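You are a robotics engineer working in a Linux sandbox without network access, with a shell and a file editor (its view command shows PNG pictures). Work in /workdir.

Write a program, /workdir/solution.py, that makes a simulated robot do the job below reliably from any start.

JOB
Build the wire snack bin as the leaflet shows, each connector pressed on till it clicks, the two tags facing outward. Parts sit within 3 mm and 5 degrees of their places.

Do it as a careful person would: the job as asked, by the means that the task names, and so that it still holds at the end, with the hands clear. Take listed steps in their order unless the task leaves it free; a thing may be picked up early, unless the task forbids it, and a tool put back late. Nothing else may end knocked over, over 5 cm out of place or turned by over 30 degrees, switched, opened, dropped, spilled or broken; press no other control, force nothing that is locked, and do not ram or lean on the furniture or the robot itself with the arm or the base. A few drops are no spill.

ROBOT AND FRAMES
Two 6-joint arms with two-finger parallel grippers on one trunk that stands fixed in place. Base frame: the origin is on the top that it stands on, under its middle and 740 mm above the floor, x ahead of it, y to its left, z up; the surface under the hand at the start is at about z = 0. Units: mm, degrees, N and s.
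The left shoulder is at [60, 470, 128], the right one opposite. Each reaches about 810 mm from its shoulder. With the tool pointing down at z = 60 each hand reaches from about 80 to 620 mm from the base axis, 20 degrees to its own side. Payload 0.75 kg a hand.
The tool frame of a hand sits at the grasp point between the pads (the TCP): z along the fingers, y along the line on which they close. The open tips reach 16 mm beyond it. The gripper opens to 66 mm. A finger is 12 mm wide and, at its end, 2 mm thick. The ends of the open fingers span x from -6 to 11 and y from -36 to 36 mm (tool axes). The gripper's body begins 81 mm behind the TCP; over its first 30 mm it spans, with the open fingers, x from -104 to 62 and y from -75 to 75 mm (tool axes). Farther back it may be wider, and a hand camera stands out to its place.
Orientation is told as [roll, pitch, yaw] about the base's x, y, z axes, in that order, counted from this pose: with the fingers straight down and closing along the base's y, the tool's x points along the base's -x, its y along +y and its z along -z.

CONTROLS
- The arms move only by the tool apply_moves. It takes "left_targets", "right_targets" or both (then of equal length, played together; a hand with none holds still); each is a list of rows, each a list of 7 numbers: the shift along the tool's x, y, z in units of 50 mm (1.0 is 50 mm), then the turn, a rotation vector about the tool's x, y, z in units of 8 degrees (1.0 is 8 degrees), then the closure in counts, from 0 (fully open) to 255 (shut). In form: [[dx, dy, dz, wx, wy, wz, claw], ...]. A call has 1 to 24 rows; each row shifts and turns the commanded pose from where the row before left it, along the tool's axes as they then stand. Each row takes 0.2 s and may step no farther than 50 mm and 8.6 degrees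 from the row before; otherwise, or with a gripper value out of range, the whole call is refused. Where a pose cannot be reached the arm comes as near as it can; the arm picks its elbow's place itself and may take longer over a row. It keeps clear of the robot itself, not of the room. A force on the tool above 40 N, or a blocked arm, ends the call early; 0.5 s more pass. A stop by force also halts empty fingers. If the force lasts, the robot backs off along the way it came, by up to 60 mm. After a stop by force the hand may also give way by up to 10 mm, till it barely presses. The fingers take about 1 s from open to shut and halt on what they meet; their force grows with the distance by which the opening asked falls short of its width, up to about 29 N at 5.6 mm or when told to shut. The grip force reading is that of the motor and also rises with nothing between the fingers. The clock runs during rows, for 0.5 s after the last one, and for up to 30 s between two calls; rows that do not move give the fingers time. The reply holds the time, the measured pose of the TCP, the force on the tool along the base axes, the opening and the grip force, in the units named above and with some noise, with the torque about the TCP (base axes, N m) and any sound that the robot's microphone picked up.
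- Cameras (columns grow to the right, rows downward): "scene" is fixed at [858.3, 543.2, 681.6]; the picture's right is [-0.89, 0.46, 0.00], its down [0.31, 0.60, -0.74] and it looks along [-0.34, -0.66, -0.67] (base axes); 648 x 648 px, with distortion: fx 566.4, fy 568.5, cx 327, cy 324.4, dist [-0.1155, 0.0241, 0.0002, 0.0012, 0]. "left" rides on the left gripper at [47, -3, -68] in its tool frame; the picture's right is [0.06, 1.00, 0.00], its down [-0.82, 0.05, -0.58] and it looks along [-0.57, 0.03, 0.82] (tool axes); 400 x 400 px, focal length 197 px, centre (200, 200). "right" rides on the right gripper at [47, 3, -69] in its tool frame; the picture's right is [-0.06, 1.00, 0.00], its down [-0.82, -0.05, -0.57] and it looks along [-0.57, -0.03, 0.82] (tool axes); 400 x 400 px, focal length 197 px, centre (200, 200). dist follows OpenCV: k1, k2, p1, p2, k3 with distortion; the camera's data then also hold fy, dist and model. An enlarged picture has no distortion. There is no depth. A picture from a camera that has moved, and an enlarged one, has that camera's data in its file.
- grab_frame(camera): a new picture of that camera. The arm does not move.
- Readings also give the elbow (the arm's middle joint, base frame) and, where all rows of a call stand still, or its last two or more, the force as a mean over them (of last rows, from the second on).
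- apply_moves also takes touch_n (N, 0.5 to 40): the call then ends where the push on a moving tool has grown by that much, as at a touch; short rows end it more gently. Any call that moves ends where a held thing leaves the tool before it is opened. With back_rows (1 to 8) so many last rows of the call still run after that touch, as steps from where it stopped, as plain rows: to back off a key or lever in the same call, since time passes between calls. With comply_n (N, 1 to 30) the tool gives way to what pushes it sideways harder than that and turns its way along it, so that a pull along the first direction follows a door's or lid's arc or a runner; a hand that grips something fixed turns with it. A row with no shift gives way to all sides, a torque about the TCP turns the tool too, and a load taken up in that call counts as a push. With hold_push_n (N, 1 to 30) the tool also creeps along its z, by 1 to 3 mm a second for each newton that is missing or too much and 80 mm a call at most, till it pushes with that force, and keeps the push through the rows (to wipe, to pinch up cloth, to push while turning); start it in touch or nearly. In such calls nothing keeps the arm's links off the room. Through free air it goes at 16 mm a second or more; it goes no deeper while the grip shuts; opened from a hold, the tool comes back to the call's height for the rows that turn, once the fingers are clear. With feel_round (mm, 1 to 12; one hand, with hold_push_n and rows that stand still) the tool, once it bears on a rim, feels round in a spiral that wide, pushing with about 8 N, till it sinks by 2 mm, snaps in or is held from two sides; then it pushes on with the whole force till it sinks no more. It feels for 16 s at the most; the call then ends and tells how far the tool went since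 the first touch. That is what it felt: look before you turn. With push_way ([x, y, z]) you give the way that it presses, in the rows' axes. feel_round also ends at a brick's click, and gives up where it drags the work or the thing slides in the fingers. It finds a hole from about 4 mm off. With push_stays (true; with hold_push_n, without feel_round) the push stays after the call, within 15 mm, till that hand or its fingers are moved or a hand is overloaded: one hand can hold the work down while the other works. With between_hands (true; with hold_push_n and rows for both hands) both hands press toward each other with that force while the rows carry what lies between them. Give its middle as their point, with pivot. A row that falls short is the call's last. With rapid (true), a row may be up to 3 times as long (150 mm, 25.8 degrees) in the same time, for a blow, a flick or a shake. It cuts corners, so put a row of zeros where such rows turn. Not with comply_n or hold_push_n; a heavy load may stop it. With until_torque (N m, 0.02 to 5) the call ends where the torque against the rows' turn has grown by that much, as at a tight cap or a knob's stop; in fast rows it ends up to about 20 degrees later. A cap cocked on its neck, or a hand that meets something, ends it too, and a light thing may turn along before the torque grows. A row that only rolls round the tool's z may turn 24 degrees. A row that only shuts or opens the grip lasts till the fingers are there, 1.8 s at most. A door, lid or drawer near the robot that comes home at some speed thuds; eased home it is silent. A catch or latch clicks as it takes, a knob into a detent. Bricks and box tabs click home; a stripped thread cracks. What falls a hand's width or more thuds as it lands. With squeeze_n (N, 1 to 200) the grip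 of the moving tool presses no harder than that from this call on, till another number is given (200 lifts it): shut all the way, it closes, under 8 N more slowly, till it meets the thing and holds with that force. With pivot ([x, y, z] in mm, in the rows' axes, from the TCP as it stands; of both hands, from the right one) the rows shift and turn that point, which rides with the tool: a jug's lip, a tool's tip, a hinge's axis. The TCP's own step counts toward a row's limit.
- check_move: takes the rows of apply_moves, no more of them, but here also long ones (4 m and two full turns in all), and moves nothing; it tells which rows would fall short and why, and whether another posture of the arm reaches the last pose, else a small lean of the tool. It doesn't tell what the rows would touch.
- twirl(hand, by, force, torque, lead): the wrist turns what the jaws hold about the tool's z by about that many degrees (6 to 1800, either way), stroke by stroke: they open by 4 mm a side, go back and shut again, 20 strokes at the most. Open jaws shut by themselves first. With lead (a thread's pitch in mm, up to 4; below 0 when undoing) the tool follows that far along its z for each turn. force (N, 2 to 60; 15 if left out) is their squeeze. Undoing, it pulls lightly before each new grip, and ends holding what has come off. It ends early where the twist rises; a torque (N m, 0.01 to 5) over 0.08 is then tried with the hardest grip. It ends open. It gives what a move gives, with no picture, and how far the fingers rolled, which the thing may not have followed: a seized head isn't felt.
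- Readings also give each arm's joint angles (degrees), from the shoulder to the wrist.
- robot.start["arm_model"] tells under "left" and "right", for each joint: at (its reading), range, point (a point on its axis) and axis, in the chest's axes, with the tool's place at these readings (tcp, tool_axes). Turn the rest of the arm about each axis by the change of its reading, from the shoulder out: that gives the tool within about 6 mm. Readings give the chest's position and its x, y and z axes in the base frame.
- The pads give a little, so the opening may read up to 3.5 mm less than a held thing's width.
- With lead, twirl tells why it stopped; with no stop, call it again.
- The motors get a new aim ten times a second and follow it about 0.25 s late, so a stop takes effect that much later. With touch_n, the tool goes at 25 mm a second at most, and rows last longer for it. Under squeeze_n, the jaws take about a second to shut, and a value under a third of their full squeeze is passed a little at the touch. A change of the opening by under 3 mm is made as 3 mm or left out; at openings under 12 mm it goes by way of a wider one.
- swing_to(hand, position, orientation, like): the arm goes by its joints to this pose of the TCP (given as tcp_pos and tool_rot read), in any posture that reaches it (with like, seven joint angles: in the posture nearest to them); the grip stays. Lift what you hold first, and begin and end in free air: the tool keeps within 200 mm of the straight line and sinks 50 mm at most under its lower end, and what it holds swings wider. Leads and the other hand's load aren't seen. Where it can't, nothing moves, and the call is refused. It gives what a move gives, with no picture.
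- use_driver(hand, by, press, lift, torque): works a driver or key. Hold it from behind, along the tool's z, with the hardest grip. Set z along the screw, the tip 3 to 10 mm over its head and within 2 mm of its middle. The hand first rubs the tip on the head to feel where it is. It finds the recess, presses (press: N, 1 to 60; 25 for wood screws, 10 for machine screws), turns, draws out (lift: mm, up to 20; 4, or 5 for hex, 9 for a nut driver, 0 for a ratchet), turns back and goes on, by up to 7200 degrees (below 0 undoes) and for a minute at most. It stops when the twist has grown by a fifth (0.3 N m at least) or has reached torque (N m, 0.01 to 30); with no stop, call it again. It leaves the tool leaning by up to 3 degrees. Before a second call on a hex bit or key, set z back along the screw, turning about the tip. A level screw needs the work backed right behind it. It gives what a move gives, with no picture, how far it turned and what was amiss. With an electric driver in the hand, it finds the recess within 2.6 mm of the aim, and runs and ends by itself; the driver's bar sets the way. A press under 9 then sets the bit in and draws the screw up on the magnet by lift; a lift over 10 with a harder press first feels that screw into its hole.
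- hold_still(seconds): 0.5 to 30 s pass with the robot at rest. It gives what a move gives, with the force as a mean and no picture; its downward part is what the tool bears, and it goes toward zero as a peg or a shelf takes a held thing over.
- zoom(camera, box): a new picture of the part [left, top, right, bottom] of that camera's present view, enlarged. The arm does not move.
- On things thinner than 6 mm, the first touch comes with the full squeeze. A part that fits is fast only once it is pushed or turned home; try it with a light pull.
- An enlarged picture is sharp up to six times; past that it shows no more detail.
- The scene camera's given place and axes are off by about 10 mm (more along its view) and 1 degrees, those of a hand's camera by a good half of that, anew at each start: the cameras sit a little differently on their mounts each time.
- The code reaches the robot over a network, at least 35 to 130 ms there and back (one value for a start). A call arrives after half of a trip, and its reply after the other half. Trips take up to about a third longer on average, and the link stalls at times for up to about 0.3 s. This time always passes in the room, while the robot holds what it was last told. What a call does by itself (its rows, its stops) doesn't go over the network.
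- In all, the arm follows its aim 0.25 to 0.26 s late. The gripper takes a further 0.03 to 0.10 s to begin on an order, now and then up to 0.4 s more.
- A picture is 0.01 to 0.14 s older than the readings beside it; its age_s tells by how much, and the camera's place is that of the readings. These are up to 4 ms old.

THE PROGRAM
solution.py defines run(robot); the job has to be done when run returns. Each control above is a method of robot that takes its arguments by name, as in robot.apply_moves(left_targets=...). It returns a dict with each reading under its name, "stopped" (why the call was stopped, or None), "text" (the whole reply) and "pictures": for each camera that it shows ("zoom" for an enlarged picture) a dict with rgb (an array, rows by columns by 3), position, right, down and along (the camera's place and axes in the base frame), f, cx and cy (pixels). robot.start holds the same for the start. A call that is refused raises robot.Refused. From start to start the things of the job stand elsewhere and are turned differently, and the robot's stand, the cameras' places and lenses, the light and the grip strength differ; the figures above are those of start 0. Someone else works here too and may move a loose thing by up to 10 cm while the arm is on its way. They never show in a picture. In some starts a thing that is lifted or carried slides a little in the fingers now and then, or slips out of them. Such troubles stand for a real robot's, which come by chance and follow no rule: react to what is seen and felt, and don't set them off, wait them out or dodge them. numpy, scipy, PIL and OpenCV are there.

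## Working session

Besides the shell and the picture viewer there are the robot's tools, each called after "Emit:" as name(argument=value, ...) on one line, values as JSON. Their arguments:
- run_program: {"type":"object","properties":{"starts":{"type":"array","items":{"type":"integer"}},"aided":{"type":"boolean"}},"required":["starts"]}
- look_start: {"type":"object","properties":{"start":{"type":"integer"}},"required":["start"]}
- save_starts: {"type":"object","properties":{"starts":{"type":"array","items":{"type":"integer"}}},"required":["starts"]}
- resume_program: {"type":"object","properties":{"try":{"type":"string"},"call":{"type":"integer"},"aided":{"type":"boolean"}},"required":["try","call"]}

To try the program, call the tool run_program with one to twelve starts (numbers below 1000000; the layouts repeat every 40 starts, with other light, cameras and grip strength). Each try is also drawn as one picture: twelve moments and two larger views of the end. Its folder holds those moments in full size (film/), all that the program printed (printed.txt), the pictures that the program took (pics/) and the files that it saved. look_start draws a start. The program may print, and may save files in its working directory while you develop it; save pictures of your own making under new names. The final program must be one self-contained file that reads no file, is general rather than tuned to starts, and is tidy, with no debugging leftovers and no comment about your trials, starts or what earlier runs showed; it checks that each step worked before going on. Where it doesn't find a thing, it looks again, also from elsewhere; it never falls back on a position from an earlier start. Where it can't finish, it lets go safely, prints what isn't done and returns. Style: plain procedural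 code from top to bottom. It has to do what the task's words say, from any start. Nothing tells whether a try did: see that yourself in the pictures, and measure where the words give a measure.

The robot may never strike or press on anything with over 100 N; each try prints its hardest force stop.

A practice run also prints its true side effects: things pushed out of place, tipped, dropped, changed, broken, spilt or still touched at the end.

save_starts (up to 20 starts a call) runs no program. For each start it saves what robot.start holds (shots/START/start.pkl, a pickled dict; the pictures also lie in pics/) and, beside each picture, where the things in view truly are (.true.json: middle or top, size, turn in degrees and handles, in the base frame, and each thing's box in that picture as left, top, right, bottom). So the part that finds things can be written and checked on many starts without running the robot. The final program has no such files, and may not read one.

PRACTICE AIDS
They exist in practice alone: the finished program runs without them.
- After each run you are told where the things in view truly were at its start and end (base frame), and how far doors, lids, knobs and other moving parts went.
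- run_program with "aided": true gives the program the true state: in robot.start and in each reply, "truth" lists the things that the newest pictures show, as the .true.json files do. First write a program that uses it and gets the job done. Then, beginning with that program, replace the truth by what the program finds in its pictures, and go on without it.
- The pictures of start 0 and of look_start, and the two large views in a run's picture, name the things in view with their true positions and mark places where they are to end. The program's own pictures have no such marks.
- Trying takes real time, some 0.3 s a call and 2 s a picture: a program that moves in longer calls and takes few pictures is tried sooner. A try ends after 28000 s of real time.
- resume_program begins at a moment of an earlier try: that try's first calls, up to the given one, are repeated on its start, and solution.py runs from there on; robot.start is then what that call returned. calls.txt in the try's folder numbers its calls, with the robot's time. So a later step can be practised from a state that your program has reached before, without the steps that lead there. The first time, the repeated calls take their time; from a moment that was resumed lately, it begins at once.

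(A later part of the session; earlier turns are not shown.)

```bash
cd /workdir && cat src/f_find.py src/g_survey.py
```

```text
# ------------------------------------------------------------------ finding the things

BIG = ("floor", "rack", "board", "leaflet")
TAG_STANCES = ([shift(z=z) @ spin(0, side) for z in (5.5, 14.5) for side in (-90, 90)] + [shift(z=30), shift(z=36)]
               + [shift(z=12) @ spin(0, -90 + lean) for lean in (-16, 16)]
               + [shift(z=22) @ spin(1, side) for side in (-90, 90, 180)])
CONNECTOR_STANCES = np.array([shift(z=10), shift(z=19)]
                             + [shift(z=16.5) @ spin(2, a) @ spin(0, 22) for a in range(0, 360, 45)]
                             + [shift(z=19) @ spin(2, a) @ spin(0, 90) for a in range(0, 180, 15)])
CELLS = np.array([shift(22.4 * x, 0, 22.4 * z) for x in (0, -1, 1) for z in (0, -1, 1)])


def outlooks(room, middle, half):
    """Views of a part of the table: first from the scene camera, then from the hands."""
    yield look(room, "scene", middle, half)
    for arm in sorted(room.arms.values(), key=lambda arm: length(middle - SHOULDER[arm.side])):
        options = viewpoints(room, arm, middle, min(half + 100, 350), min(half + 220, 500))
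        for q in options[:2] if arm.held is None else ():
            park(room, other_arm(room, arm))
            travel(room, arm, q, FULL_OPENING)
            yield look(room, arm.side, middle, half)


def search(room, view, thing, turns, middle, half, heights=(0,), doubt=RESTING):
    """Tries a big thing at its likeliest places in a view and leaves it at the best; gives how well it fits."""
    marks = marks_of(room, thing)
    if len(marks) > 300:
        marks = marks[(marks[:, RADIUS] != 1) & ((marks[:, RADIUS] == 0) | (marks[:, 2] > 70) | (marks[:, 2] < 3))]
    stances = [shift(z=z) @ spin(2, turned) for turned in turns for z in heights]
    tried = []
    taken = solids_of([other for other in others(room, thing) if other.base is None and other.kind in BIG])
    for rank, T in enumerate(sweep(view, marks[::1 + len(marks) // 200], stances, middle, half, 2.5, 5)):
        move_thing(room, thing, T)
        shown, share = fit(room, [view], [thing], [doubt], (5, 3, 1.5))[0]
        has_room = gaps(taken, np.r_[T[:2, 3], 40, 0]) > 39
        tried.append((has_room * shown * share ** 2 * (1 - 0.04 * rank), share * min(shown / 40, 1), thing.pose))
    log("search", thing.kind, view.camera, [(round(n), s, brief(T)[[0, 1, 2, 5]]) for n, s, T in tried[:3]])
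    _, share, T = max(tried, key=lambda each: each[0])
    move_thing(room, thing, T)
    return share


def find_big(room, thing, turns, middle, half, enough, **how):
    for view in outlooks(room, middle, max(half) + 60):
        if search(room, view, thing, turns, middle, half, **how) > enough:
            return view
    raise Setback(f"the {thing.kind} is not to be seen")


def first_free(room, thing, shifts):
    """The thing's pose after the first of the shifts that leaves it sunk neither into the table nor into a board."""
    poses = pose(p=shifts) @ thing.pose
    supports = solids_of(things_of(room, "board") + things_of(room, "rack") + [room.floor])
    supports = [column[supports[0][:, 2, 3] < BOARD_TOP + 4] for column in supports]
    return poses[np.argmax(gaps(supports, moved_balls(poses, thing.shape.balls)).min(axis=1) > -0.7)]


def lower_onto(room, thing, eye):
    """One picture leaves the distance open: the thing goes along the line of sight till it rests on something."""
    sight = thing.pose[:3, 3] - eye
    thing.pose = first_free(room, thing, np.outer(np.arange(2, 45, 0.5) - thing.pose[2, 3], sight / sight[2]))


def fit_connector(room, views, connector, doubt):
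    """Fits first its rims, then which end has the slots and how they are turned. The end that faces the last
    camera looks the same if it slants the other way, so that is tried too."""
    first, eye, tried = connector.pose, views[-1].pose[:3, 3], []
    end = min(carry(first, [10 * EZ, -10 * EZ]), key=lambda point: length(point - eye))
    for angle in (0, math.pi):
        connector.pose = pose(turn(angle * unit(end - eye)), end) @ pose(p=-end) @ first
        for view in views:
            view.pose = view.taken_at
        fit(room, views, [connector], [(*doubt, 0.1)], (6, 3, 1.5))
        for T in connector.pose @ spin(0, (0, 180)):
            connector.pose = best_pose(room, views, connector, T @ spin(2, np.arange(-45, 45, 2.0)))
            shown, share = fit(room, views, [connector], [(*doubt, 3)], (1.5, 1))[0]
            tried.append((shown * (share - 0.7) + 3 * connector.pose[2, 2], shown, share, connector.pose))
    log("   flips", [t[:3] for t in tried])
    _, shown, share, connector.pose = max(tried, key=lambda each: each[0])
    return shown, share


def find_connectors(room, view, middle, half):
    """Adds the loose connectors that a view shows and that are not known yet: round grey things, once the picture
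    is rid of wires and slots."""
    width = int(6 * project(view, middle)[1]) | 1
    kernel = cv2.getStructuringElement(cv2.MORPH_ELLIPSE, (width, width))
    rgb = cv2.morphologyEx(view.rgb, cv2.MORPH_CLOSE, kernel)
    plain = SimpleNamespace(**{**vars(view), "logs": np.log(rgb + 12), "maps": {}})
    shade = (rgb / view.white).mean(axis=2)
    grey = (shade > 0.1) & (shade < 0.95) & (np.ptp(rgb / view.white, axis=2) < 0.3 * shade)
    marks = SHAPES["connector"].marks
    rims = marks[(marks[:, FACE_A] != marks[:, FACE_B]).any(axis=1)]
    for T in sweep(plain, rims, CONNECTOR_STANCES, middle, (half, half), 1.6, 30, cv2.erode(grey.astype(np.uint8), kernel, iterations=3)):
        known = solids_of(others(room, *things_of(room, "board"), *things_of(room, "rack"), *things_of(room, "tag")))
        if missing(room, "connector") and gaps(known, np.r_[T[:2, 3], 19, 0]) > 8:
            connector = new_thing("connector", T)
            rim = fit(room, [plain], [connector], [(5, 5, 3, 5, 5, 0.1)], (5, 3, 1.5))[0][1]
            if rim > 0.35:
                connector.pose = T
                shown, share = fit_connector(room, [view], connector, (5, 5, 3, 5, 5))
                lower_onto(room, connector, view.pose[:3, 3])
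                log("connector?", rim, shown, share, brief(connector.pose))
                if shown > 30 and share > 0.68:
                    room.things.append(connector)


def stray_wires(room, view, scale):
    """The view's maps of dark lines, without the known wires, the leaflet, the robot and what is beyond the table."""
    pixels = np.stack(np.meshgrid(*[np.linspace(0, view.size - 1, 80)] * 2), axis=-1)
    rays = rays_through(view, pixels).reshape(-1, 3)
    free = np.isinf(free_sight(view.pose[:3, 3], rays, solids_of(things_of(room, "leaflet")), view.robot)).reshape(80, 80)
    free &= (np.abs(spot_at(view, pixels, 0) - WORK_MIDDLE)[..., :2] < WORK_HALF + 40).all(axis=-1)
    known = wire_picture(view, np.vstack([moved_wires(thing.pose, thing.shape.wires) for thing in room.things]))
    known = cv2.dilate(known, np.ones((int(5 * scale) | 1,) * 2, np.uint8)) > 0
    free = cv2.resize(free.astype(np.float32), (view.size, view.size)) > 0.99
    return line_maps(view, True, scale).astype(np.float32) * (free & ~known)


def place_grid(room, views, grid, pixel):
    """Works out how a fallen grid lies or leans whose middle the first view shows near that pixel."""
    view, marks = views[0], grid.shape.marks[1::3]
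    R = Rotation.from_quat(room.chance.normal(size=(7000, 4))).as_matrix()
    poses = pose(R, spot_at(view, pixel, 8 + 56 * (np.abs(R[:, 2, 0]) + np.abs(R[:, 2, 2]))))
    scale = project(view, spot_at(view, pixel, 40))[1]
    maps = np.pad(stray_wires(room, view, scale), ((0, 0), (150, 150), (150, 150)))
    ways, rows, columns = map_cells(view, carry(poses, marks[:, AT]), marks[:, ALONG] @ np.swapaxes(R, 1, 2))
    cells = np.ravel_multi_index((ways, rows + 150, columns + 150), maps.shape)
    slides = np.round(scale * np.stack(every(*[np.arange(-20, 21, 2.5)] * 2), axis=1)).astype(int)
    scores = np.array([maps.take(cells + right + down * maps.shape[2]).sum(axis=1) for right, down in slides])
    poses[:, :3, 3] = spot_at(view, pixel + slides[scores.argmax(axis=0)], poses[:, 2, 3])
    scores, tried = scores.max(axis=0), []
    for _ in range(6):
        grid.pose = poses[np.argmax(scores)]
        scores[np.min([apart(T, poses)[1] for T in grid.pose @ grid.shape.alike], axis=0) < 12] = -np.inf
        for each in views:
            each.pose = each.taken_at
        for _ in range(2):
            fit(room, [view], [grid], [LOOSE], (4, 2))
            grid.pose = best_pose(room, [view], grid, grid.pose @ CELLS)
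        sight = np.outer(np.arange(-60, 61, 2) * (len(views) > 1), unit(grid.pose[:3, 3] - view.pose[:3, 3]))
        grid.pose = best_pose(room, views, grid, pose(p=sight) @ grid.pose)
        shown, share = fit(room, views, [grid], [LOOSE], (4, 2, 1.2))[0]
        sunk = max(-moved_balls(grid.pose, grid.shape.balls)[:, 2].min() - 10, 0)
        tried.append((shown * (share - 0.6) - sunk, shown, share, grid.pose))
    log("grid?", [(*t[:3], brief(t[3])) for t in sorted(tried, key=lambda t: -t[0])[:3]])
    _, shown, share, grid.pose = max(tried, key=lambda each: each[0])
    return shown > 60 and share > 0.75


def find_grid(room, view):
    """Adds a grid that has slipped back into the rack, or one that lies where the view shows unknown wires."""
    grid = new_thing("grid", np.eye(4))
    for slot in room.rack.pose @ RACK_SLOTS:
        grid.pose = slot
        if min(apart(slot, each.pose)[0] for each in things_of(room, "grid")) > 20:
            shown, share = fit(room, [view], [grid], [IN_RACK], (3, 1.5))[0]
            if shown > 25 and share > 0.8:
                grid.base = room.rack
                return room.things.append(grid)
    scale = project(view, spot_at(view, view.centre, 0))[1]
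    wiry = cv2.GaussianBlur((stray_wires(room, view, scale).max(axis=0) > 0.15).astype(np.float32), (0, 0), 25 * scale)
    for _ in range(2):
        _, most, _, pixel = cv2.minMaxLoc(wiry)
        cv2.circle(wiry, pixel, int(60 * scale), 0, -1)
        log("wiry", most, spot_at(view, np.array(pixel), 30))
        if most > 0.04:
            spot = spot_at(view, np.array(pixel), 30)
            close = look(room, view.camera, spot, 130)
            if place_grid(room, [close], grid, project(close, spot)[0]):
                return room.things.append(grid)


def body_and_ink(view, word, scale):
    """Where a picture shows the tag, and how much like lettering it looks there."""
    if (word, "ink") not in view.maps:
        coloured, kernel = (tint(view, word) > 0.5).astype(np.uint8), np.ones((int(3.5 * scale) | 1,) * 2, np.uint8)
        body = cv2.morphologyEx(coloured, cv2.MORPH_CLOSE, kernel, iterations=3)
        shade = view.logs.mean(axis=2)
        strokes = cv2.morphologyEx(shade, cv2.MORPH_CLOSE, kernel) - cv2.morphologyEx(shade, cv2.MORPH_OPEN, kernel)
        ink = cv2.blur(np.clip((strokes - 0.06) / 0.1, 0, 1) * cv2.erode(body, kernel), kernel.shape)
        view.maps[word, "ink"] = body, ink
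    return view.maps[word, "ink"]


def tag_scores(room, views, tag, poses):
    """How well the tag's outline and lettering, at each of the poses, agree with the views."""
    boxes = tag.shape.solids + [LETTERING]
    solids = [(poses[:, None] @ np.array([box.pose for box in boxes])).reshape(-1, 4, 4),
              np.tile([box.half for box in boxes], (len(poses), 1)), np.zeros(4 * len(poses), bool)]
    total = np.zeros(len(poses))
    for view in views:
        middle, scale = project(view, np.median(poses[:, :3, 3], axis=0))
        pixels = middle + scale * np.stack(np.meshgrid(*[np.linspace(-39, 39, 32)] * 2), axis=-1)
        body, ink = body_and_ink(view, tag.word, scale)
        body, ink = sample(body, pixels).ravel() > 0, sample(ink, pixels).ravel()
        eye, rays = view.pose[:3, 3], rays_through(view, pixels.reshape(-1, 2))
        free = np.where(body, np.inf, free_sight(eye, rays, solids_of(others(room, tag), opaque_only=True), view.robot))
        own = depths(solids, eye, rays).reshape(len(poses), 4, -1)
        hit = own[:, :3].min(axis=1) < free
        letters = hit & body & (own[:, 3] < own[:, :3].min(axis=1))
        total += ((hit & body).sum(1) + 1 + letters @ (2 * ink - 0.8)) / ((hit | body).sum(1) + 1)
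    return total / len(views)


def patches(view, word):
    """Pixels in the middle of the patches that have the tag's colour and about its size, largest first."""
    _, _, stats, _ = cv2.connectedComponentsWithStats((tint(view, word) > 0.5).astype(np.uint8))
    middles = stats[1:, :2] + stats[1:, 2:4] / 2
    spots = spot_at(view, middles, 20)
    areas = stats[1:, 4] / project(view, spots)[1] ** 2
    fitting = (areas > 200) & (areas < 3200) & (np.abs(spots - WORK_MIDDLE)[:, :2] < WORK_HALF + 40).all(axis=1)
    return middles[fitting][np.argsort(-areas[fitting])]


def match_views(room, views, thing):
    """Brings the views into line with each other on a big thing, if they show it well."""
    known = thing.pose
    shown, share = locate(room, views, thing, (6, 6, 6, 0.5, 0.5, 1.5))
    log("  match", thing.kind, shown, share, thing.pose[:3, 3] - known[:3, 3])
    if shown > 25 and share > 0.45:
        for view in views:
            view.taken_at = view.pose
    else:
        move_thing(room, thing, known)


def place_tag(room, views, tag, pixel):
    """Works out how the tag hangs, stands or lies whose middle the first view shows at that pixel."""
    board = things_of(room, "board")[0]
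    hooks = HOOKS[length(carry(board.pose, HOOKS[:, :3, 3]) - spot_at(views[0], pixel, 40)) < 30]
    if len(hooks):
        match_views(room, views, board)
    poses = (spin(2, np.arange(0, 360, 12.0))[:, None] @ np.array(TAG_STANCES)).reshape(-1, 4, 4)
    poses[:, :3, 3] = spot_at(views[0], pixel, poses[:, 2, 3])
    starts, scores = [(board.pose @ hook, IN_RACK) for hook in hooks], tag_scores(room, views, tag, poses)
    for _ in range(7):
        starts.append((poses[np.argmax(scores)], LOOSE))
        scores[apart(starts[-1][0], poses)[1] < 30] = -1
    tried = []
    for tag.pose, doubt in starts:
        for view in views:
            view.pose = view.taken_at
        fit(room, views, [tag], [doubt], (6, 3, 1.5) if doubt is LOOSE else (3, 1.5))
        if len(views) == 1 and doubt is LOOSE:
            lower_onto(room, tag, views[0].pose[:3, 3])
        tried.append((tag_scores(room, views, tag, tag.pose[None])[0] + 0.05 * (doubt is IN_RACK), tag.pose))
    log("tag?", tag.word, [(s, brief(T)) for s, T in sorted(tried, key=lambda pair: -pair[0])[:3]])
    score, tag.pose = max(tried, key=lambda pair: pair[0])
    return score


def find_tag(room, view, word):
    """Adds the tag, if it is not known and the view shows it."""
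    for pixel in patches(view, word)[:3] if all(thing.word != word for thing in room.things) else ():
        spot, tag = spot_at(view, pixel, 20), new_thing("tag", np.eye(4), word)
        close = look(room, view.camera, spot, 60)
        if place_tag(room, [close], tag, project(close, spot)[0]) > 0.66:
            room.things.append(tag)
            return

# ------------------------------------------------------------------ taking stock and calibrating


def add_thing(room, kind, T=np.eye(4), base=None):
    room.things.append(new_thing(kind, T, base=base))
    return room.things[-1]


def level_scene(room, view, things):
    """Corrects the scene camera's height and tilt by things that stand on the table."""
    if view.camera == "scene":
        view.doubt = np.array([60, 60, 80, 5, 5, 5])
        fit(room, [view], things, [RESTING] * len(things), (5, 3, 1.5))
        room.scene_pose = view.pose


def survey(room):
    """Clears the view and finds the floor, the rack of grids, the leaflet and the board."""
    for arm in room.arms.values():
        resync(room, arm)
        place = np.r_[arm.tool[:2, 3], 340]
        raised = joints_for(arm.side, tool_pose(place, bearing(place - SHOULDER[arm.side]), 35), arm.q)
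        follow(room, arm, [np.r_[raised[:5], arm.q[5]]] if np.isfinite(raised).all() else [], keep=0)
        park(room, arm)
    room.floor = add_thing(room, "floor")
    view = find_big(room, room.floor, np.arange(0, 180, 2), WORK_MIDDLE, WORK_HALF, 0.75, doubt=(30, 30, 30, 2, 2, 8))
    room.floor.pose = pose(about(2, bearing(room.floor.pose[:3, 0])),
                           spot_at(view, project(view, room.floor.pose[:3, 3])[0], 0))
    level_scene(room, view, [room.floor])
    room.rack = add_thing(room, "rack")
    for slot in RACK_SLOTS:
        add_thing(room, "grid", slot, room.rack)
    view = find_big(room, room.rack, np.arange(-90, 90, 2), WORK_MIDDLE, WORK_HALF, 0.62)
    level_scene(room, view, [room.floor, room.rack])
    find_big(room, add_thing(room, "leaflet"), np.arange(-45, 45), np.array([280, 30, 100]), (160, 400), 0.5,
             doubt=(15, 15, 2, 0.3, 2, 5))
    find_big(room, add_thing(room, "board"), np.arange(0, 360, 2), WORK_MIDDLE, WORK_HALF, 0.2)


def solve_calibration(room, sightings, first_floor):
    """Finds the joints' offsets, the cameras' mounts and the floor's place that explain all sightings of it."""
    feet = np.c_[FEET, np.zeros(len(FEET))]
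    doubt = np.array([20, 20, 1.5] + [1.5, 1.5, 1.5, 3, 3, 3, 5, 5, 5, 0.5, 0.5, 0.5] * 2)

    def unpack(x):
        return (shift(x[0], x[1]) @ first_floor @ spin(2, x[2]),
                {side: (own[:6], room.arms[side].told_mount @ nudge(own[6:] * TO_RADIANS))
                 for side, own in zip(SIDES, x[3:].reshape(2, 12))})

    def errors(x):
        floor, arms = unpack(x)
        listed = [0.8 * x / doubt]
        for side, reading, seen in sightings:
            expected = carry(inverse(forward(side, reading + arms[side][0]) @ arms[side][1]) @ floor, feet)
            listed.append(((unit(expected) - unit(carry(seen, feet))) * length(expected)[:, None]).ravel())
        return np.concatenate(listed)

    solution = least_squares(errors, room.calibration, loss="soft_l1", f_scale=1.5, x_scale=doubt, ftol=1e-5)
    room.calibration = solution.x
    floor, arms = unpack(solution.x)
    for side, arm in room.arms.items():
        arm.q = arm.q - arm.offset + arms[side][0]
        arm.offset, arm.mount = arms[side]
        arm.tool = forward(side, arm.q)
    change = floor @ inverse(room.floor.pose)
    room.scene_pose = change @ room.scene_pose
    for thing in room.things:
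        thing.pose = change @ thing.pose
    return np.sqrt((solution.fun[len(doubt):].reshape(len(sightings), -1) ** 2).mean(axis=1))


def calibrate(room):
    """Each hand's camera looks at the floor from postures as unlike each other as may be."""
    sightings, floor, first_floor = [], room.floor, room.floor.pose
    for arm in room.arms.values():
        options = viewpoints(room, arm, floor.pose[:3, 3], 200, 430, 3000)
        visited, seen_before = [], len(sightings)
        while len(sightings) < seen_before + 9:
            if len(visited) == min(15, len(options)):
                raise Setback(f"the {arm.side} hand's camera does not find the floor")
            novelty = cdist(options * [2, 1.5, 1.5, 1, 1, 0.6], np.array(visited or [arm.q]) * [2, 1.5, 1.5, 1, 1, 0.6])
            visited.append(options[np.argmax(novelty.min(axis=1)) if visited else np.argmin(novelty)])
            travel(room, arm, visited[-1], FULL_OPENING)
            known = floor.pose
            view = look(room, arm.side, known[:3, 3], 190)
            share = search(room, view, floor, bearing(known[:3, 0]) + np.arange(-8, 9, 2), known[:3, 3], (55, 55),
                           heights=(-16, -8, 0, 8, 16), doubt=(30, 30, 30, 5, 5, 8))
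            seen, floor.pose = inverse(view.taken_at) @ floor.pose, known
            log('cal share', share)
            if share > 0.84:
                sightings.append((arm.side, arm.q - arm.offset, seen))
                misfit = solve_calibration(room, sightings, first_floor)
                log("calibration", arm.side, misfit * 10, brief(floor.pose))
                if misfit.max() > 1.3:
                    solve_calibration(room, sightings[:-1], first_floor)
                    raise Setback("the floor has moved")
        park(room, arm)
    log("calibrated", room.calibration)


def find_parts(room):
    """Looks for the parts that are not known: where one was lost, round the board, then all over."""
    middles = room.lost_at + [things_of(room, "board")[0].pose[:3, 3]] + [WORK_MIDDLE + y * EY for y in (0, -380, 380)]
    areas = [(outlooks(room, middle, 225), middle) for middle in middles]
    for _, (outlook, middle) in itertools.product(range(3), areas):
        view = next(outlook, None) if any(missing(room, kind) for kind in PARTS) else None
        if view is not None:
            if missing(room, "grid"):
                find_grid(room, view)
            if missing(room, "connector"):
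                find_connectors(room, view, middle, 225)
            for word in WORDS:
                find_tag(room, view, word)
    room.lost_at = []


def new_room(robot):
    start = robot.start
    room = SimpleNamespace(robot=robot, arms={side: new_arm(start, side) for side in SIDES}, lenses=start["pictures"],
                           scene_pose=camera_pose(start["pictures"]["scene"]), white={}, calibration=np.zeros(27),
                           things=[], lost_at=[], failed=[], seats=SEATS, grasps={}, floor=None, rack=None, prepared=False, floor_placed=False, clicks=0, margin=45.0, unrest=0.0,
                           chance=np.random.default_rng(0))
    take_in(room, start)
    return room
```

```bash
cd /workdir && cat src/h_plan.py
```

```text
# ------------------------------------------------------------------ choosing grasps
# A part gets to its seat by a chain of holds (an arm and a grasp). From one hold to the next it is
# handed over in the air or put down on the table.

LIFT, HOVER, BACK_OFF, PRESS_GAP = 34.0, 22.0, 45.0, 8.0
PAD = 6.5  # from the TCP to the middle of the pads
DROP = {"grid": 0.0, "connector": 6.0, "tag": 3.0}  # how far above its seat a part is let go


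def grasp(R, point, depth, opening, width, cost=0.0, sink=0.0):
    """Both ways round of the pinch that has the tool's point (0, 0, depth) at `point` of the part.
    The hand goes `sink` deeper if nothing holds it up."""
    return [(pose(R @ about(2, flip), point) @ shift(z=-depth), opening, width, cost, sink) for flip in (0, 180)]


def grid_grasps():
    """In the grid's plane the fingers reach past the frame and pinch a thin wire.
    Square to it they pinch the frame, with one fingertip in a cell."""
    ways = []
    for edge in about(1, (0, 90, 180, 270)):
        for x, tilt in itertools.product((-33.6, -11.2, 11.2, 33.6), range(-60, 61, 15)):
            ways += grasp(edge @ about(1, tilt) @ TOOL_DOWN, edge @ (x, 0, 43), PAD, 22, 1.8,
                          abs(x) / 120 + (tilt / 90) ** 2)
        for x, tilt, face in itertools.product((-22.4, 0, 22.4), (-34, -17, 0, 17, 34), (-90, 90)):
            ways += grasp(edge @ about(0, face) @ about(1, tilt) @ TOOL_DOWN, edge @ (x, 0, 56), 15.2 + abs(tilt) / 9,
                          20, 3.0, 1.2 + abs(x) / 120 + (tilt / 50) ** 2, 5 + abs(tilt) / 17)
    return ways


def connector_grasps():
    """Across the body between its slots: from above, and from the side or from below if it has fallen over."""
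    return [way for corner in (45, 135, 225, 315) for aside in (-12, 0, 12)
            for tilt in (0, 15, 28, 40, 50, 58, 90, 125, 145, 165, 180)
            for way in grasp(about(2, corner + aside) @ about(1, -tilt) @ TOOL_DOWN, (0, 0, 3 * np.sign(90 - tilt)), 10,
                             48, 34.8, abs(aside) / 40 + min(tilt / 60, 1) ** 4)[:1 + (35 < tilt < 150)]]


def tag_grasps():
    """Across the bar's thickness; across the width, at the bar or in the middle; across the length."""
    ways = [way for x in (-12, 0, 12) for tilt in range(-75, 76, 15)
            for way in grasp(about(1, tilt) @ TOOL_DOWN, (x, 0, 15.5), 10, 24, 10, abs(x) / 60 + (tilt / 110) ** 2)]
    for lean in range(-30, 136, 15):
        R = about(0, lean) @ about(2, 90) @ TOOL_DOWN
        y = 3.5 - 6 * abs(R[2, 2]) if lean > 20 else 0
        ways += grasp(R, (0, y, 10.5 + 6 * abs(R[1, 2])), 16, 56, 43, 0.4)
        ways += grasp(R, (0, y, 0), 16, 56, 43, 0.3) if lean > 40 else []
    for swing in range(-45, 46, 15):
        ways += grasp(about(2, swing) @ about(0, -90), (0, 3.5 - 6 * abs(math.sin(math.radians(swing))), 0), 16, 54, 41, 0.5)
    return ways


def presses():
    """The shut fingers with their lowest corner a little above a point."""
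    ways = []
    for heading, tilt, flip in itertools.product(range(0, 360, 10), range(6, 61, 6), (0, 180)):
        corner = shift(6 if flip == 0 else -6, 0, 16)
        ways.append((tool_pose(PRESS_GAP * EZ, heading, tilt) @ spin(2, flip) @ inverse(corner), 0, 0, (tilt / 50) ** 2, 0))
    return ways


def airy_costs(room, side, tools):
    """How hard it is for an arm to hold its tool at these poses, high above the table, and to back off from there."""
    q = joints_for(side, np.stack([tools, tools @ shift(z=-BACK_OFF)]))
    cost = posture_cost(q).max(axis=0) + np.where((tools[..., 2, 2] < 0.1) & (SIGN[side] * tools[..., 1, 2] > 0), 0, np.inf)
    fair = np.isfinite(cost)
    links = arm_balls(side, q[:, fair], PALM[-4:])
    cost[fair] += crowding(gaps(solids_of(things_of(room, "leaflet")), links).min(axis=(0, 2)) / 4)
    return cost


def meeting_costs(room, grasps):
    """For each grasp of the left hand and each of the right: the cost of handing over, and where to meet."""
    y, yaw, lean, roll = every((-60, 0, 60), (70, 90, 110, 250, 270, 290), (-25, 0, 25), range(0, 360, 30))
    meetings = pose(about(2, yaw) @ about(0, lean) @ about(1, roll), np.c_[np.full(len(y), 440), y, np.full(len(y), 290)])
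    left, right = (airy_costs(room, side, meetings[:, None] @ grasps.pose) for side in SIDES)
    best = np.array([np.argmin(column[:, None] + right, axis=0) for column in left.T])
    cost = left[best, np.arange(len(best))[:, None]] + right[best, np.arange(len(best))]
    fingers = moved_balls(grasps.pose, grasps.hand[:, :-len(PALM):2])
    palms = [moved_balls(grasps.pose @ shift(z=-back), grasps.hand[:, -len(PALM):]) for back in np.linspace(0, BACK_OFF, 3)]
    standing, passing = np.hstack([fingers, palms[0]]), np.hstack([fingers, *palms])
    crowded = np.zeros_like(cost)
    for own, row, fair in zip(passing, crowded, np.isfinite(cost) | np.isfinite(cost.T)):
        row[fair] = crowding(gap_between(standing[fair], own).min(axis=1, initial=99) / 5)
    return cost + np.maximum(crowded, crowded.T), meetings[best]


def grasps_for(room, kind):
    """The grasps of a kind of part, or the presses; the palms are made bigger to keep their distance."""
    if kind not in room.grasps:
        listed = {"grid": grid_grasps, "connector": connector_grasps, "tag": tag_grasps, "press": presses}[kind]()
        poses, openings, widths, costs, sinks = map(np.array, zip(*listed))
        hands = np.array([hand_balls(opening) for opening in openings])
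        hands[:, -len(PALM):, 3] += 12 if kind == "press" else 5
        grasps = SimpleNamespace(pose=poses, opening=openings, width=widths, cost=costs, sink=sinks, hand=hands)
        if kind != "press":
            far_away = shift(1000, 0, 1000)
            palms = moved_balls(far_away @ poses, hands[:, -len(PALM):])
            grasps.cost[gaps(solids_of([new_thing(kind, far_away)]), palms).min(axis=1) < 0] = np.inf
            grasps.swap, grasps.meeting = meeting_costs(room, grasps)
        room.grasps[kind] = grasps
    return room.grasps[kind]


def crowding(gap):
    """The cost of working with so small a gap."""
    return np.where(gap > 0.8, 2 * np.maximum(1 - gap / 7, 0) ** 2, np.inf)


def ways_at(tools, rise):
    """The tool's poses at a part, lifted from there and backed off from there."""
    return np.stack([tools, shift(z=rise) @ tools, tools @ shift(z=-BACK_OFF)])


def reach_costs(side, tools, rise):
    q = joints_for(side, ways_at(tools, rise))
    cost = posture_cost(q)
    return np.where(np.abs(q - q[0]).max(axis=(0, -1)) < 45, 0.7 * cost[0] + 0.3 * cost.max(axis=0), np.inf)


def best_hold(room, grasps, places, rise, leave_out=(), limit=np.inf):
    """The cheapest of the grasps that serves at all these places: its cost, the arm and its number."""
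    tools, best = np.array(places)[:, None] @ grasps.pose, (limit, None, None)
    for arm in room.arms.values():
        cost = reach_costs(arm.side, tools, rise).max(axis=0) + grasps.cost
        cost += room.chance.uniform(0, room.unrest, len(cost))
        for some in np.array_split(np.argsort(cost), len(cost) // 12):
            some = some[cost[some] < best[0]]
            if len(some):
                q = joints_for(arm.side, ways_at(tools[:, some], rise))
                total = cost[some] + crowding(clearance(room, arm, q, grasps.hand[some], leave_out, False).min(axis=(0, 1)))
                if total.min() < best[0]:
                    best = (total.min(), arm, some[np.argmin(total)])
    return best


def rests_for(room, thing):
    """Where a connector or a tag may wait for another grasp: on a free part of the table, a connector also on a
    free seat. Gives pairs of a pose and the seat, if it is one."""
    if thing.kind == "grid":
        return []
    step, turns, lying = (30, (0, 30, 60), shift(z=10)) if thing.kind == "connector" else \
        (45, range(0, 360, 30), shift(z=5.5) @ spin(0, -90))
    x, y = every(range(290, 590, step), range(-240, 480, step))
    around = solids_of(others(room, thing))
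    free = np.all([gaps(around, np.c_[x, y, 0 * x + z, 0 * x], table=False) > 42 for z in (8, 70)], axis=0)
    rests = [(shift(*spot) @ spin(2, turned) @ lying, None) for spot in np.c_[x, y][free] for turned in turns]
    return rests + [(shift(z=DROP[thing.kind]) @ room.floor.pose @ seat.place, seat) for seat in room.seats
                    if seat.kind == thing.kind == "connector" and part_on(room, seat) is None]


def cheapest_chain(cost, swap, sources, sinks):
    """The nodes of the cheapest chain, and its cost. The first nodes are the holds, the others the places."""
    count = len(swap)
    places, holds = np.nonzero(np.isfinite(cost))
    left, right = np.nonzero(np.isfinite(swap))
    graph = coo_matrix((np.r_[cost[places, holds] + 0.8, swap[left, right] + 1.5],
                        (np.r_[places + 2 * count, left], np.r_[holds, right + count])), shape=(len(cost) + 2 * count,) * 2)
    totals, before, _ = dijkstra(graph.tocsr(), False, sources, return_predecessors=True, min_only=True)
    nodes = [sinks[np.argmin(totals[sinks])]]
    while before[nodes[0]] >= 0:
        nodes.insert(0, before[nodes[0]])
    return nodes, totals[nodes[-1]]


def clear_chain(room, thing, grasps, places, rises, sources, sinks):
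    """The cheapest chain whose holds have room at their places. Room is worked out only where a chain leads."""
    count, tools = len(grasps.pose), places[:, None] @ grasps.pose
    cost = np.array([np.hstack([reach_costs(side, row, rise) + grasps.cost for side in SIDES])
                     for row, rise in zip(tools, rises)])
    failures = 0.7 * np.bincount([node for kind, node in room.failed if kind == thing.kind], minlength=2 * count)
    cost += room.chance.uniform(0, room.unrest / 2, cost.shape) + failures
    swap, checked = grasps.swap + failures[:count, None] + failures[count:], set()
    while True:
        nodes, total = cheapest_chain(cost, swap, sources, 2 * count + sinks)
        visits = {(max(pair) - 2 * count, min(pair) // count) for pair in zip(nodes, nodes[1:]) if max(pair) >= 2 * count}
        if visits <= checked:
            return nodes, total
        for place, hand in visits - checked:
            row = cost[place, hand * count:(hand + 1) * count]
            fair = np.isfinite(row)
            q = joints_for(SIDES[hand], ways_at(tools[place, fair], rises[place]))
            row[fair] += crowding(clearance(room, room.arms[SIDES[hand]], q, grasps.hand[fair], [thing], False).min(axis=0))
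        checked |= visits


def hold_of(grasps, arm, number):
    return SimpleNamespace(arm=arm, tool=grasps.pose[number], opening=grasps.opening[number],
                           width=grasps.width[number], sink=grasps.sink[number])


def plan(room, thing, seat):
    """The next step on the cheapest way of bringing the thing to its seat."""
    grasps, holder = SimpleNamespace(**vars(grasps_for(room, thing.kind))), holder_of(room, thing)
    arms, count, drop = list(room.arms.values()), len(grasps.pose), DROP[thing.kind]
    goals = [(T, seat) for T in shift(z=drop) @ room.floor.pose @ seat.place @ thing.shape.alike]
    source = 2 * count + len(goals)
    if holder:
        nearest = np.argmin(sum(apart(grasps.pose, inverse(holder.grip))) + grasps.cost)
        grasps.pose = grasps.pose.copy()
        grasps.pose[nearest] = inverse(holder.grip)
        source = nearest + count * arms.index(holder)
    stops = goals + [(first_free(room, thing, np.outer(np.arange(0, 16, 0.5), EZ)), None)] * (holder is None)
    for with_rests in (False, True):
        stops += rests_for(room, thing) if with_rests else []
        rises = [HOVER - drop] * len(goals) + [LIFT] * (len(stops) - len(goals))
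        nodes, total = clear_chain(room, thing, grasps, np.array([T for T, _ in stops]), rises, [source], np.arange(len(goals)))
        if total < (3.0 if holder else 4.5):
            break
    log("plan", thing.kind, "cost", total, "of", len(stops), [(SIDES[n // count], int(n % count), brief(grasps.pose[n % count])) if n < 2 * count else brief(stops[n - 2 * count][0]) for n in nodes])
    if not np.isfinite(total):
        raise Setback(f"no grasp brings the {thing.kind} to its place")
    step, *later = [hold_of(grasps, arms[node // count], node % count) for node in nodes if node < 2 * count]
    step.node = nodes[holder is None]
    if holder is None:
        step.action = "pick"
    elif nodes[1] < 2 * count:
        step.action, step.next, step.node = "hand over", later[0], nodes[1]
        step.place = grasps.meeting[min(nodes[:2]), max(nodes[:2]) - count]
    else:
        step.place, step.seat = stops[nodes[1] - 2 * count]
        step.action = "fit" if step.seat else "put down"
    return step


def beside_bin(room):
    return [thing for thing in others(room, room.floor) if thing.seat is None]


def building_cost(room, T, limit):
    """How hard the seats are to reach with the floor at T; it stops counting at the limit."""
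    parts = [new_thing(seat.kind, T @ seat.place) for seat in SEATS]
    around, total = beside_bin(room) + [new_thing("floor", T)], 0.0
    for number in sorted(range(len(parts)), key=lambda number: -abs(parts[number].pose[0, 3] - 470)):
        trial, part = SimpleNamespace(**{**vars(room), "things": around + parts[:number]}), parts[number]
        cost, arm, _ = best_hold(trial, grasps_for(room, part.kind), [shift(z=DROP[part.kind]) @ part.pose],
                                 HOVER - DROP[part.kind], limit=math.sqrt(limit - total))
        if arm is None:
            return np.inf
        total += cost ** 2
    return total


def place_for_floor(room):
    """Where the floor is to stand for the work, and which way its front is to be."""
    start = room.floor.pose
    x, y, turned = every(range(-90, 61, 15), range(-60, 61, 20), range(-60, 61, 12))
    goals = pose(about(2, turned) @ start[:3, :3], start[:3, 3] + np.c_[x, y, 0 * x])
    far = np.hypot(x, y)
    effort = 3 * (far + np.abs(turned) > 0) + far / 20 + np.abs(turned) / 12 + 15 * ((far > 45) | (np.abs(turned) > 25))
    solids, feet = solids_of(beside_bin(room)), room.floor.shape.balls
    flips = spin(2, (0,) if any(thing.seat for thing in room.things) else (0, 180))
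    least_gap = min(gaps(solids, moved_balls(start, feet), table=False).min() - 1, 12)
    best = (200.0, None, None)
    for number in np.argsort(effort):
        way = np.array([blend(start, goals[number], share) for share in (0.25, 0.5, 0.75, 1)])
        if effort[number] < best[0] and gaps(solids, moved_balls(way, feet), table=False).min() > least_gap:
            for flip in flips:
                cost = effort[number] + building_cost(room, goals[number] @ flip, best[0] - effort[number])
                if cost < best[0]:
                    best = (cost, goals[number], flip)
    if best[1] is None:
        raise Setback("there is no place at which the hands reach all of the bin")
    log("floor place", best[0], step_of(inverse(start) @ best[1]) / TO_RADIANS, brief(best[1] @ best[2]))
    return best[1:]
```

```bash
cd /workdir && cat src/i_act.py
```

```text
# ------------------------------------------------------------------ looking closely

HELD = {"grid": (5, 1.5, 5, 2.5, 5, 2.5), "connector": (2, 2, 2, 0.7, 0.7, 1.2), "tag": (4, 4, 4, 5, 5, 5)}
AT_REST = {"grid": (5, 5, 5, 3, 3, 3), "connector": (6, 6, 3, 3, 3, 3), "tag": (5, 5, 5, 4, 4, 4)}
SPAN = {"grid": 100, "connector": 55, "tag": 60}  # how much of the surroundings a close look takes in
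ENOUGH = {"grid": 0.7, "connector": 0.5, "tag": 0.4}  # the share of a part's marks that has to fit
FACES = {  # points, with their normals, that tell the most about a part's pose
    "grid": np.array([(x, 0, z, 0, y, 0) for x in (-56, 0, 56) for z in (-56, 0, 56) for y in (-1, 1)]),
    "connector": np.array([(*(19 * out + z * EZ), *out) for out in about(2, (0, 90, 180, 270))[..., 0] for z in (-5, 3)]),
    "tag": np.array([(x, 6 * y, z, 0, y, 0) for x in (-20, 20) for z in (-18, 18) for y in (-1, 1)]
                    + [(23 * x, 0, 15, x, 0, 0) for x in (-1, 1)] + [(x, 0, 22, 0, 0, 1) for x in (-20, 20)])}


def views_of(room, arm, middle, half):
    """Pictures of a spot: from this hand, the scene camera and the other hand, as far as they face it."""
    return [look(room, camera, middle, half) for camera in (arm.side, "scene", other_arm(room, arm).side)
            if unit(carry(inverse(eye_of(room, camera)), middle))[2] > 0.72]


def fits(thing, shown, share):
    return shown >= 15 and share >= ENOUGH.get(thing.kind, 0.6)


def confirm(thing, shown, share):
    log("  seen", thing.kind, shown, share, brief(thing.pose), true_of(thing))
    if not fits(thing, shown, share):
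        raise Setback(f"the {thing.kind} is not where it should be")


def go_and_see(room, thing):
    """Takes the nearest empty hand to where its camera sees the most of the thing's faces."""
    middle, holder = thing.pose[:3, 3], holder_of(room, thing)
    arm = min(room.arms.values(), key=lambda arm: (arm.held is not None, length(middle - SHOULDER[arm.side])))
    if holder is None:
        park(room, other_arm(room, arm))
    near = 85 + SPAN[thing.kind] + 70 * (holder is not None)
    options = viewpoints(room, arm, middle, near, near + 130, 2000)
    if len(options):
        points, normals = carry(thing.pose, FACES[thing.kind][:, :3]), FACES[thing.kind][:, 3:] @ thing.pose[:3, :3].T
        solids, balls = solids_of(others(room, thing), opaque_only=True), robot_balls(other_arm(room, arm))
        seen = np.array([np.clip((unit(eye - points) * normals).sum(axis=1), 0, 0.75) @ in_sight(eye, points, solids, balls)
                         for eye in carry(forward(arm.side, options), arm.mount[:3, 3])])
        cost = np.abs(options - arm.q).max(axis=1) / 100 - 8 * seen / max(seen.max(), 1)
        log("  vantage", len(options), seen.max(), seen[np.argmin(cost)])
        travel(room, arm, options[np.argmin(cost + room.chance.uniform(0, room.unrest, len(cost)))], FULL_OPENING)
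    return arm


def inspect(room, thing):
    """A close look tells how a loose part lies."""
    arm = go_and_see(room, thing)
    views = [look(room, camera, thing.pose[:3, 3], SPAN[thing.kind] * (1.3 if thing.kind == "grid" else 1))
             for camera in (arm.side, "scene")]
    if thing.kind == "connector":
        locate(room, views, thing, (6, 6, 6, 6, 6, 0.1))
        found = fits(thing, *fit_connector(room, views, thing, (6, 6, 6, 6, 6)))
    elif thing.kind == "grid":
        found = place_grid(room, views, thing, project(views[0], thing.pose[:3, 3])[0])
    else:
        found = any(place_tag(room, views, thing, pixel) > 0.85 - room.unrest / 25 for pixel in patches(views[0], thing.word)[:1])
    log("  inspected", thing.kind, found, brief(thing.pose), true_of(thing))
    if not found:
        forget(room, thing)
        raise Setback(f"the {thing.kind} is not where it should be")


def ways_to_slide(arm):
    """How a held part may have moved: between the pads, and a grid also round a wire that they pinch."""
    pads = arm.tool @ shift(z=PAD)
    x, z, swung = every(np.arange(-12, 13, 2), np.arange(-12, 13, 2), np.arange(-40, 41, 2.5))
    ways = [pose(about(1, swung), np.c_[x, 0 * x, z])]
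    for wire in arm.grip[:3, :3].T[::2] if arm.held.kind == "grid" else ():
        ways.append(pose(Rotation.from_rotvec(np.outer(np.arange(-25, 25, 0.5), wire), degrees=True).as_matrix()))
    return [pads @ way @ inverse(pads) for way in ways]


def gauge(room, arm, views, also=()):
    """Measures how the part lies in the fingers, and where the things in `also` stand. If it is not as it was,
    the ways in which it may have slid are tried; a grid may be a whole cell off, a tag another way round."""
    thing, enough = arm.held, ENOUGH[arm.held.kind]
    for each in also:
        confirm(each, *locate(room, views, each))
    for view in views:
        view.doubt = view.doubt * (1 if also or view.camera == views[0].camera else 3)
    posed = [thing, *also, *views]
    first, trials = [each.pose for each in posed], []

    def adopt(poses):
        for each, T in zip(posed, poses):
            move_thing(room, each, T)

    def attempt(T, handicap, aligned=False):
        adopt([T] + first[1:])
        if aligned:
            align(room, views, thing)
        for reaches in ((5, 2.5, 1.2), (2, 1.2)):
            shown, share = fit(room, views, [thing, *also], [HELD[thing.kind]] + [RESTING] * len(also), reaches)[0]
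        likeness = 150 * tag_scores(room, views, thing, thing.pose[None])[0] if thing.kind == "tag" else 0
        trials.append((shown * (share - enough) + likeness - handicap, shown, share, [each.pose for each in posed]))
        trials.sort(key=lambda trial: -trial[0])

    def in_doubt():
        return trials[0][2] < enough + 0.2

    attempt(first[0], 0)
    if in_doubt() and not also:
        attempt(first[0], 3, aligned=True)
    if in_doubt():
        adopt(first)
        for slides in 2 * ways_to_slide(arm):
            thing.pose = best_pose(room, views, thing, slides @ thing.pose)
        attempt(thing.pose, 6, aligned=not also)
    for T in trials[0][3][0] @ CELLS[1:] if in_doubt() and thing.kind == "grid" else ():
        attempt(T, 14, aligned=not also)
    for T in trials[0][3][0] @ SQUARE_TURNS[1:] if thing.kind == "tag" else ():
        attempt(T, 12, aligned=not also)
    _, shown, share, poses = trials[0]
    adopt(poses)
    log("  trials", len(trials), [t[:3] for t in trials[:3]], "grip change", step_of(inverse(arm.grip) @ inverse(arm.tool) @ thing.pose) / TO_RADIANS, [step_of(inverse(v.taken_at) @ v.pose)[:3] for v in views])
    confirm(thing, shown, share)
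    arm.grip = inverse(arm.tool) @ thing.pose
    if apart(first[0], thing.pose)[1] > 15:
        raise Setback(f"the {thing.kind} has turned in the fingers")


# ------------------------------------------------------------------ handling the parts

EMPTY = 0.3  # below this opening there is nothing between the fingers
LET_GO_WITHIN = {"grid": (2.3, 2.3, 3, 2.5), "connector": (2.3, 2.3, 9, 8), "tag": (1.8, 3.5, 9, 8)}  # x, y, z, angle


def take_hold(room, thing, hold):
    """The last stretch to a grasp, along the fingers, and the pinch."""
    arm, T = hold.arm, thing.pose @ hold.tool
    way = T[:3, 2]
    glide(room, arm, T @ shift(z=-24))
    settle(room, arm, T @ shift(z=-16), way, across=1.2, along=4)
    if ease_to(room, arm, T @ shift(z=-hold.sink / 2), way, step=6) > 3:
        raise Setback(f"the {arm.side} hand meets something")
    settle(room, arm, T @ shift(z=-hold.sink / 2), way, across=1.0, along=1.5, tries=4)
    if hold.sink:
        ease_to(room, arm, T @ shift(z=hold.sink), way, step=2.5, limit=4)
        relax(room, arm)
    set_fingers(room, arm, 0)
    log("  shut", arm.width, "for", hold.width, miss(arm, T, ORIGIN))
    if arm.width < EMPTY or abs(arm.width - hold.width) > 2.5:
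        raise Setback(f"the fingers do not have the {thing.kind} as they should")
    x, _, z = (inverse(arm.tool) @ T)[:3, 3]
    arm.held, arm.grip = thing, shift(x, 0, z) @ inverse(hold.tool)
    thing.base = thing.seat = None


def let_go(room, arm, opening):
    relax(room, arm)
    arm.held = None
    set_fingers(room, arm, opening)
    glide(room, arm, arm.tool @ shift(z=-18))
    glide(room, arm, arm.tool @ shift(z=18 - BACK_OFF))


def pick_up(room, thing, step):
    arm = step.arm
    park(room, other_arm(room, arm))
    travel(room, arm, joints_for(arm.side, thing.pose @ step.tool @ shift(z=-BACK_OFF)), step.opening)
    views = views_of(room, arm, thing.pose[:3, 3], SPAN[thing.kind])
    if thing.base is room.rack:
        confirm(room.rack, *locate(room, views, room.rack))
        confirm(thing, *fit(room, views, [thing, room.rack], [IN_RACK, RESTING], (2, 1.2))[0])
    else:
        confirm(thing, *locate(room, views, thing, AT_REST[thing.kind]))
    take_hold(room, thing, step)
    if ease_to(room, arm, shift(z=LIFT) @ arm.tool, EZ, step=12, near=3, limit=14) > 8:
        raise Setback(f"the {thing.kind} does not come free")


def hand_over(room, thing, step):
    giver = holder_of(room, thing)
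    taker = other_arm(room, giver)
    park(room, taker)
    travel(room, giver, joints_for(giver.side, step.place @ inverse(giver.grip)))
    views = views_of(room, go_and_see(room, thing), thing.pose[:3, 3], SPAN[thing.kind])
    gauge(room, giver, views)
    travel(room, taker, joints_for(taker.side, thing.pose @ step.next.tool @ shift(z=-BACK_OFF)), step.next.opening)
    gauge(room, giver, views_of(room, taker, thing.pose[:3, 3], SPAN[thing.kind]) + views[:1])
    take_hold(room, thing, step.next)
    let_go(room, giver, step.opening)
    park(room, giver)


def put_down(room, thing, step):
    arm, T = step.arm, step.place @ inverse(step.arm.grip)
    park(room, other_arm(room, arm))
    travel(room, arm, joints_for(arm.side, shift(z=LIFT) @ T))
    gauge(room, arm, views_of(room, arm, thing.pose[:3, 3], SPAN[thing.kind]))
    T = step.place @ inverse(arm.grip)
    glide(room, arm, shift(z=12) @ T)
    ease_to(room, arm, shift(z=-0.5) @ T, -EZ, step=4, limit=4)
    let_go(room, arm, step.opening)


def roomy_approach(room, arm, T):
    """Joint angles a little above T, to the side that has the most room."""
    ways = np.vstack([about(2, np.arange(0, 360, 30)) @ (34, 0, 22), 40 * EZ])
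    q = joints_for(arm.side, pose(p=np.array([0.3, 0.65, 1])[:, None, None] * ways) @ T, joints_for(arm.side, T))
    cost = posture_cost(q).max(axis=0)
    fair = np.isfinite(cost)
    if not fair.any():
        raise Setback(f"the {arm.side} arm cannot reach that far")
    cost[fair] -= np.minimum(clearance(room, arm, q[:, fair], bulk(arm)), 24).sum(axis=0) / 6
    return q[-1, np.argmin(cost)]


def off_seat(room, thing, seat):
    """Shift (the floor's axes) and angle between a part and its seat."""
    _, wide = apart(room.floor.pose @ seat.place @ thing.shape.alike, thing.pose)
    return carry(inverse(room.floor.pose), thing.pose[:3, 3]) - seat.place[:3, 3], wide.min()


def fit_in(room, thing, step):
    """Lowers the part onto its seat. A tag comes from outside and leans its long leg on the wire, which leads it."""
    arm, floor, drop, is_tag = step.arm, room.floor, DROP[thing.kind], thing.kind == "tag"
    place = inverse(floor.pose) @ shift(z=-drop) @ step.place

    def tool_at(height, inward=0.0):
        return floor.pose @ shift(0, inward * is_tag, height) @ place @ inverse(arm.grip)

    def check():
        middle = thing.pose[:3, 3] - 25 * EZ * (thing.kind == "grid")
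        gauge(room, arm, views_of(room, arm, middle, SPAN[thing.kind] + 15), [floor])
        return carry(inverse(arm.tool), thing.pose[:3, 3] - 56 * EZ * (thing.kind == "grid"))

    def lower(lean):
        """Where a connector's slots miss the wires, it is twisted to and fro."""
        grip = arm.grip
        for twist in (0, 3, -3, -6, 6) if thing.kind == "connector" else (0, 0):
            arm.grip = grip @ spin(2, twist)
            left = ease_to(room, arm, tool_at(drop - 1, lean), -EZ, lowest, step=2.5, limit=6)
            log("  twist", twist, left)
            if left > 0.7:
                relax(room, arm)
            if left < 3:
                return
        arm.grip = grip

    park(room, other_arm(room, arm))
    travel(room, arm, roomy_approach(room, arm, tool_at(HOVER, -6)))
    watcher = go_and_see(room, thing)
    lowest = check()
    for lean in (1.5, 3.0, 4.0):
        glide(room, arm, tool_at(HOVER + 2, -6))
        settle(room, arm, tool_at(HOVER, -6), -EZ, lowest, across=1.0)
        lowest = check()
        settle(room, arm, tool_at(HOVER - 2, lean), -EZ, lowest)
        lower(lean)
        lowest = check()
        off, angle = off_seat(room, thing, step.seat)
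        if is_tag and off[2] < 9 and abs(off[0]) > 1:
            settle(room, arm, tool_at(drop - 1), -EZ, lowest, tries=4)
            lowest = check()
            off, angle = off_seat(room, thing, step.seat)
        log("  lowered", off, angle)
        if (np.abs(off) < LET_GO_WITHIN[thing.kind][:3]).all() and angle < LET_GO_WITHIN[thing.kind][3]:
            let_go(room, arm, step.opening)
            thing.pose, thing.base, thing.seat = floor.pose @ place, floor, step.seat
            check_seated(room, [thing], arm, SPAN[thing.kind] + 15)
            return park(room, watcher)
        ease_to(room, arm, shift(z=HOVER - off[2]) @ arm.tool, EZ, step=8, near=2)
    raise Setback(f"the {thing.kind} does not go onto its seat")


def misplaced(room, parts, arm, half):
    """Those of the parts that pictures from where the arms stand do not show on their seats."""
    views = views_of(room, arm, np.mean([part.pose[:3, 3] for part in parts], axis=0), half)
    confirm(room.floor, *locate(room, views, room.floor))
    wrong = []
    for part in parts:
        part.pose = room.floor.pose @ part.seat.place
        shown, share = fit(room, views, [part, room.floor], [(2, 2, 3, 2, 2, 2), RESTING], (4, 2, 1.2))[0]
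        off, angle = off_seat(room, part, part.seat)
        high = 8.0 if part.kind == "connector" else 0.0
        log("  seated", part.kind, shown, share, off, angle, true_of(part))
        if not fits(part, shown, share) or length(off - np.clip(off[2], 0, high) * EZ) > 2.8 or angle > 4.5 + high:
            wrong.append(part)
    return wrong


def check_seated(room, parts, arm, half):
    """A part that does not seem to sit right gets two more looks from close by, and then counts as loose."""
    for part in misplaced(room, parts, arm, half) if parts else ():
        if all(misplaced(room, [part], go_and_see(room, part), SPAN[part.kind] + 15) for _ in range(2)):
            part.base = part.seat = None
            raise Setback(f"a {part.kind} does not sit right")


def press_home(room, connector):
    """Presses on a connector, over the grids that carry it, harder and harder till it clicks."""
    options, place = grasps_for(room, "press"), connector.seat.place
    spot = shift(*(-5.5 * np.sign(place[:2, 3])), 10) @ place
    _, arm, number = best_hold(room, options, [room.floor.pose @ spot], LIFT)
    if arm is None:
        raise Setback("no hand reaches the connector's top")
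    tool = spot @ shift(z=-PRESS_GAP) @ options.pose[number]
    tip = carry(inverse(tool), spot[:3, 3])
    park(room, other_arm(room, arm))
    travel(room, arm, joints_for(arm.side, shift(z=LIFT) @ room.floor.pose @ tool))
    if misplaced(room, [connector], arm, SPAN["connector"] + 15):
        raise Setback("the connector does not sit right")
    T, clicks = room.floor.pose @ tool, room.clicks
    glide(room, arm, shift(z=14) @ T)
    settle(room, arm, shift(z=10) @ T, -EZ, tip, across=1.0)
    ease_to(room, arm, shift(z=-4) @ T, -EZ, tip, step=3, limit=4)
    try:
        for force in (10, 14, 17, 20, 23, 26, 29, 31, 33, 35, 36):
            if room.clicks == clicks and length(miss(arm, T, tip)[:2]) < 8:
                push(room, arm, T, -force * EZ)
                log("  push", force, arm.force, miss(arm, T, tip))
    finally:
        connector.clicked = room.clicks > clicks
    relax(room, arm)
    glide(room, arm, shift(z=LIFT) @ arm.tool)
    if not connector.clicked:
        raise Setback("the connector does not click")


def bring(room, thing, seat):
    """Takes a part to its seat, hold by hold."""
    actions = {"pick": pick_up, "hand over": hand_over, "put down": put_down, "fit": fit_in}
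    for _ in range(9):
        if holder_of(room, thing) is None and thing.base is None:
            inspect(room, thing)
        step = plan(room, thing, seat)
        log("STEP", step.action, thing.kind, step.arm.side)
        try:
            actions[step.action](room, thing, step)
        except Setback:
            room.failed.append((thing.kind, step.node))
            raise
        if thing.seat is seat:
            return
    raise Setback(f"the {thing.kind} does not get to its seat")


def slide_floor(room, goal):
    """Takes the floor by a foot and slides it to the goal."""
    floor, grasps, start = room.floor, grasps_for(room, "connector"), room.floor.pose
    feet = [shift(x, y, 12) for x, y in FEET]
    options = [best_hold(room, grasps, [start @ foot, goal @ foot], 10) for foot in feet]
    best = np.argmin([option[0] + abs(x) / 200 for option, (x, _) in zip(options, FEET)])
    _, arm, number = options[best]
    if arm is None:
        raise Setback("no hand reaches a foot of the floor")
    hold = hold_of(grasps, arm, number)
    hold.tool = feet[best] @ hold.tool
    log("STEP slide", arm.side, FEET[best], brief(start @ hold.tool))
    park(room, other_arm(room, arm))
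    travel(room, arm, joints_for(arm.side, start @ hold.tool @ shift(z=-BACK_OFF)), hold.opening)
    confirm(floor, *locate(room, views_of(room, arm, carry(start, feet[best][:3, 3] / 2), 150), floor))
    take_hold(room, floor, hold)
    arm.held = None
    grasped = arm.tool
    for share in (0.25, 0.5, 0.75, 1):
        glide(room, arm, blend(start, goal, share) @ inverse(start) @ grasped)
    move_thing(room, floor, pose(goal[:3, :3], goal[:3, 3] + (floor.pose - start)[:3, 3]))
    let_go(room, arm, hold.opening)
    park(room, arm)
```

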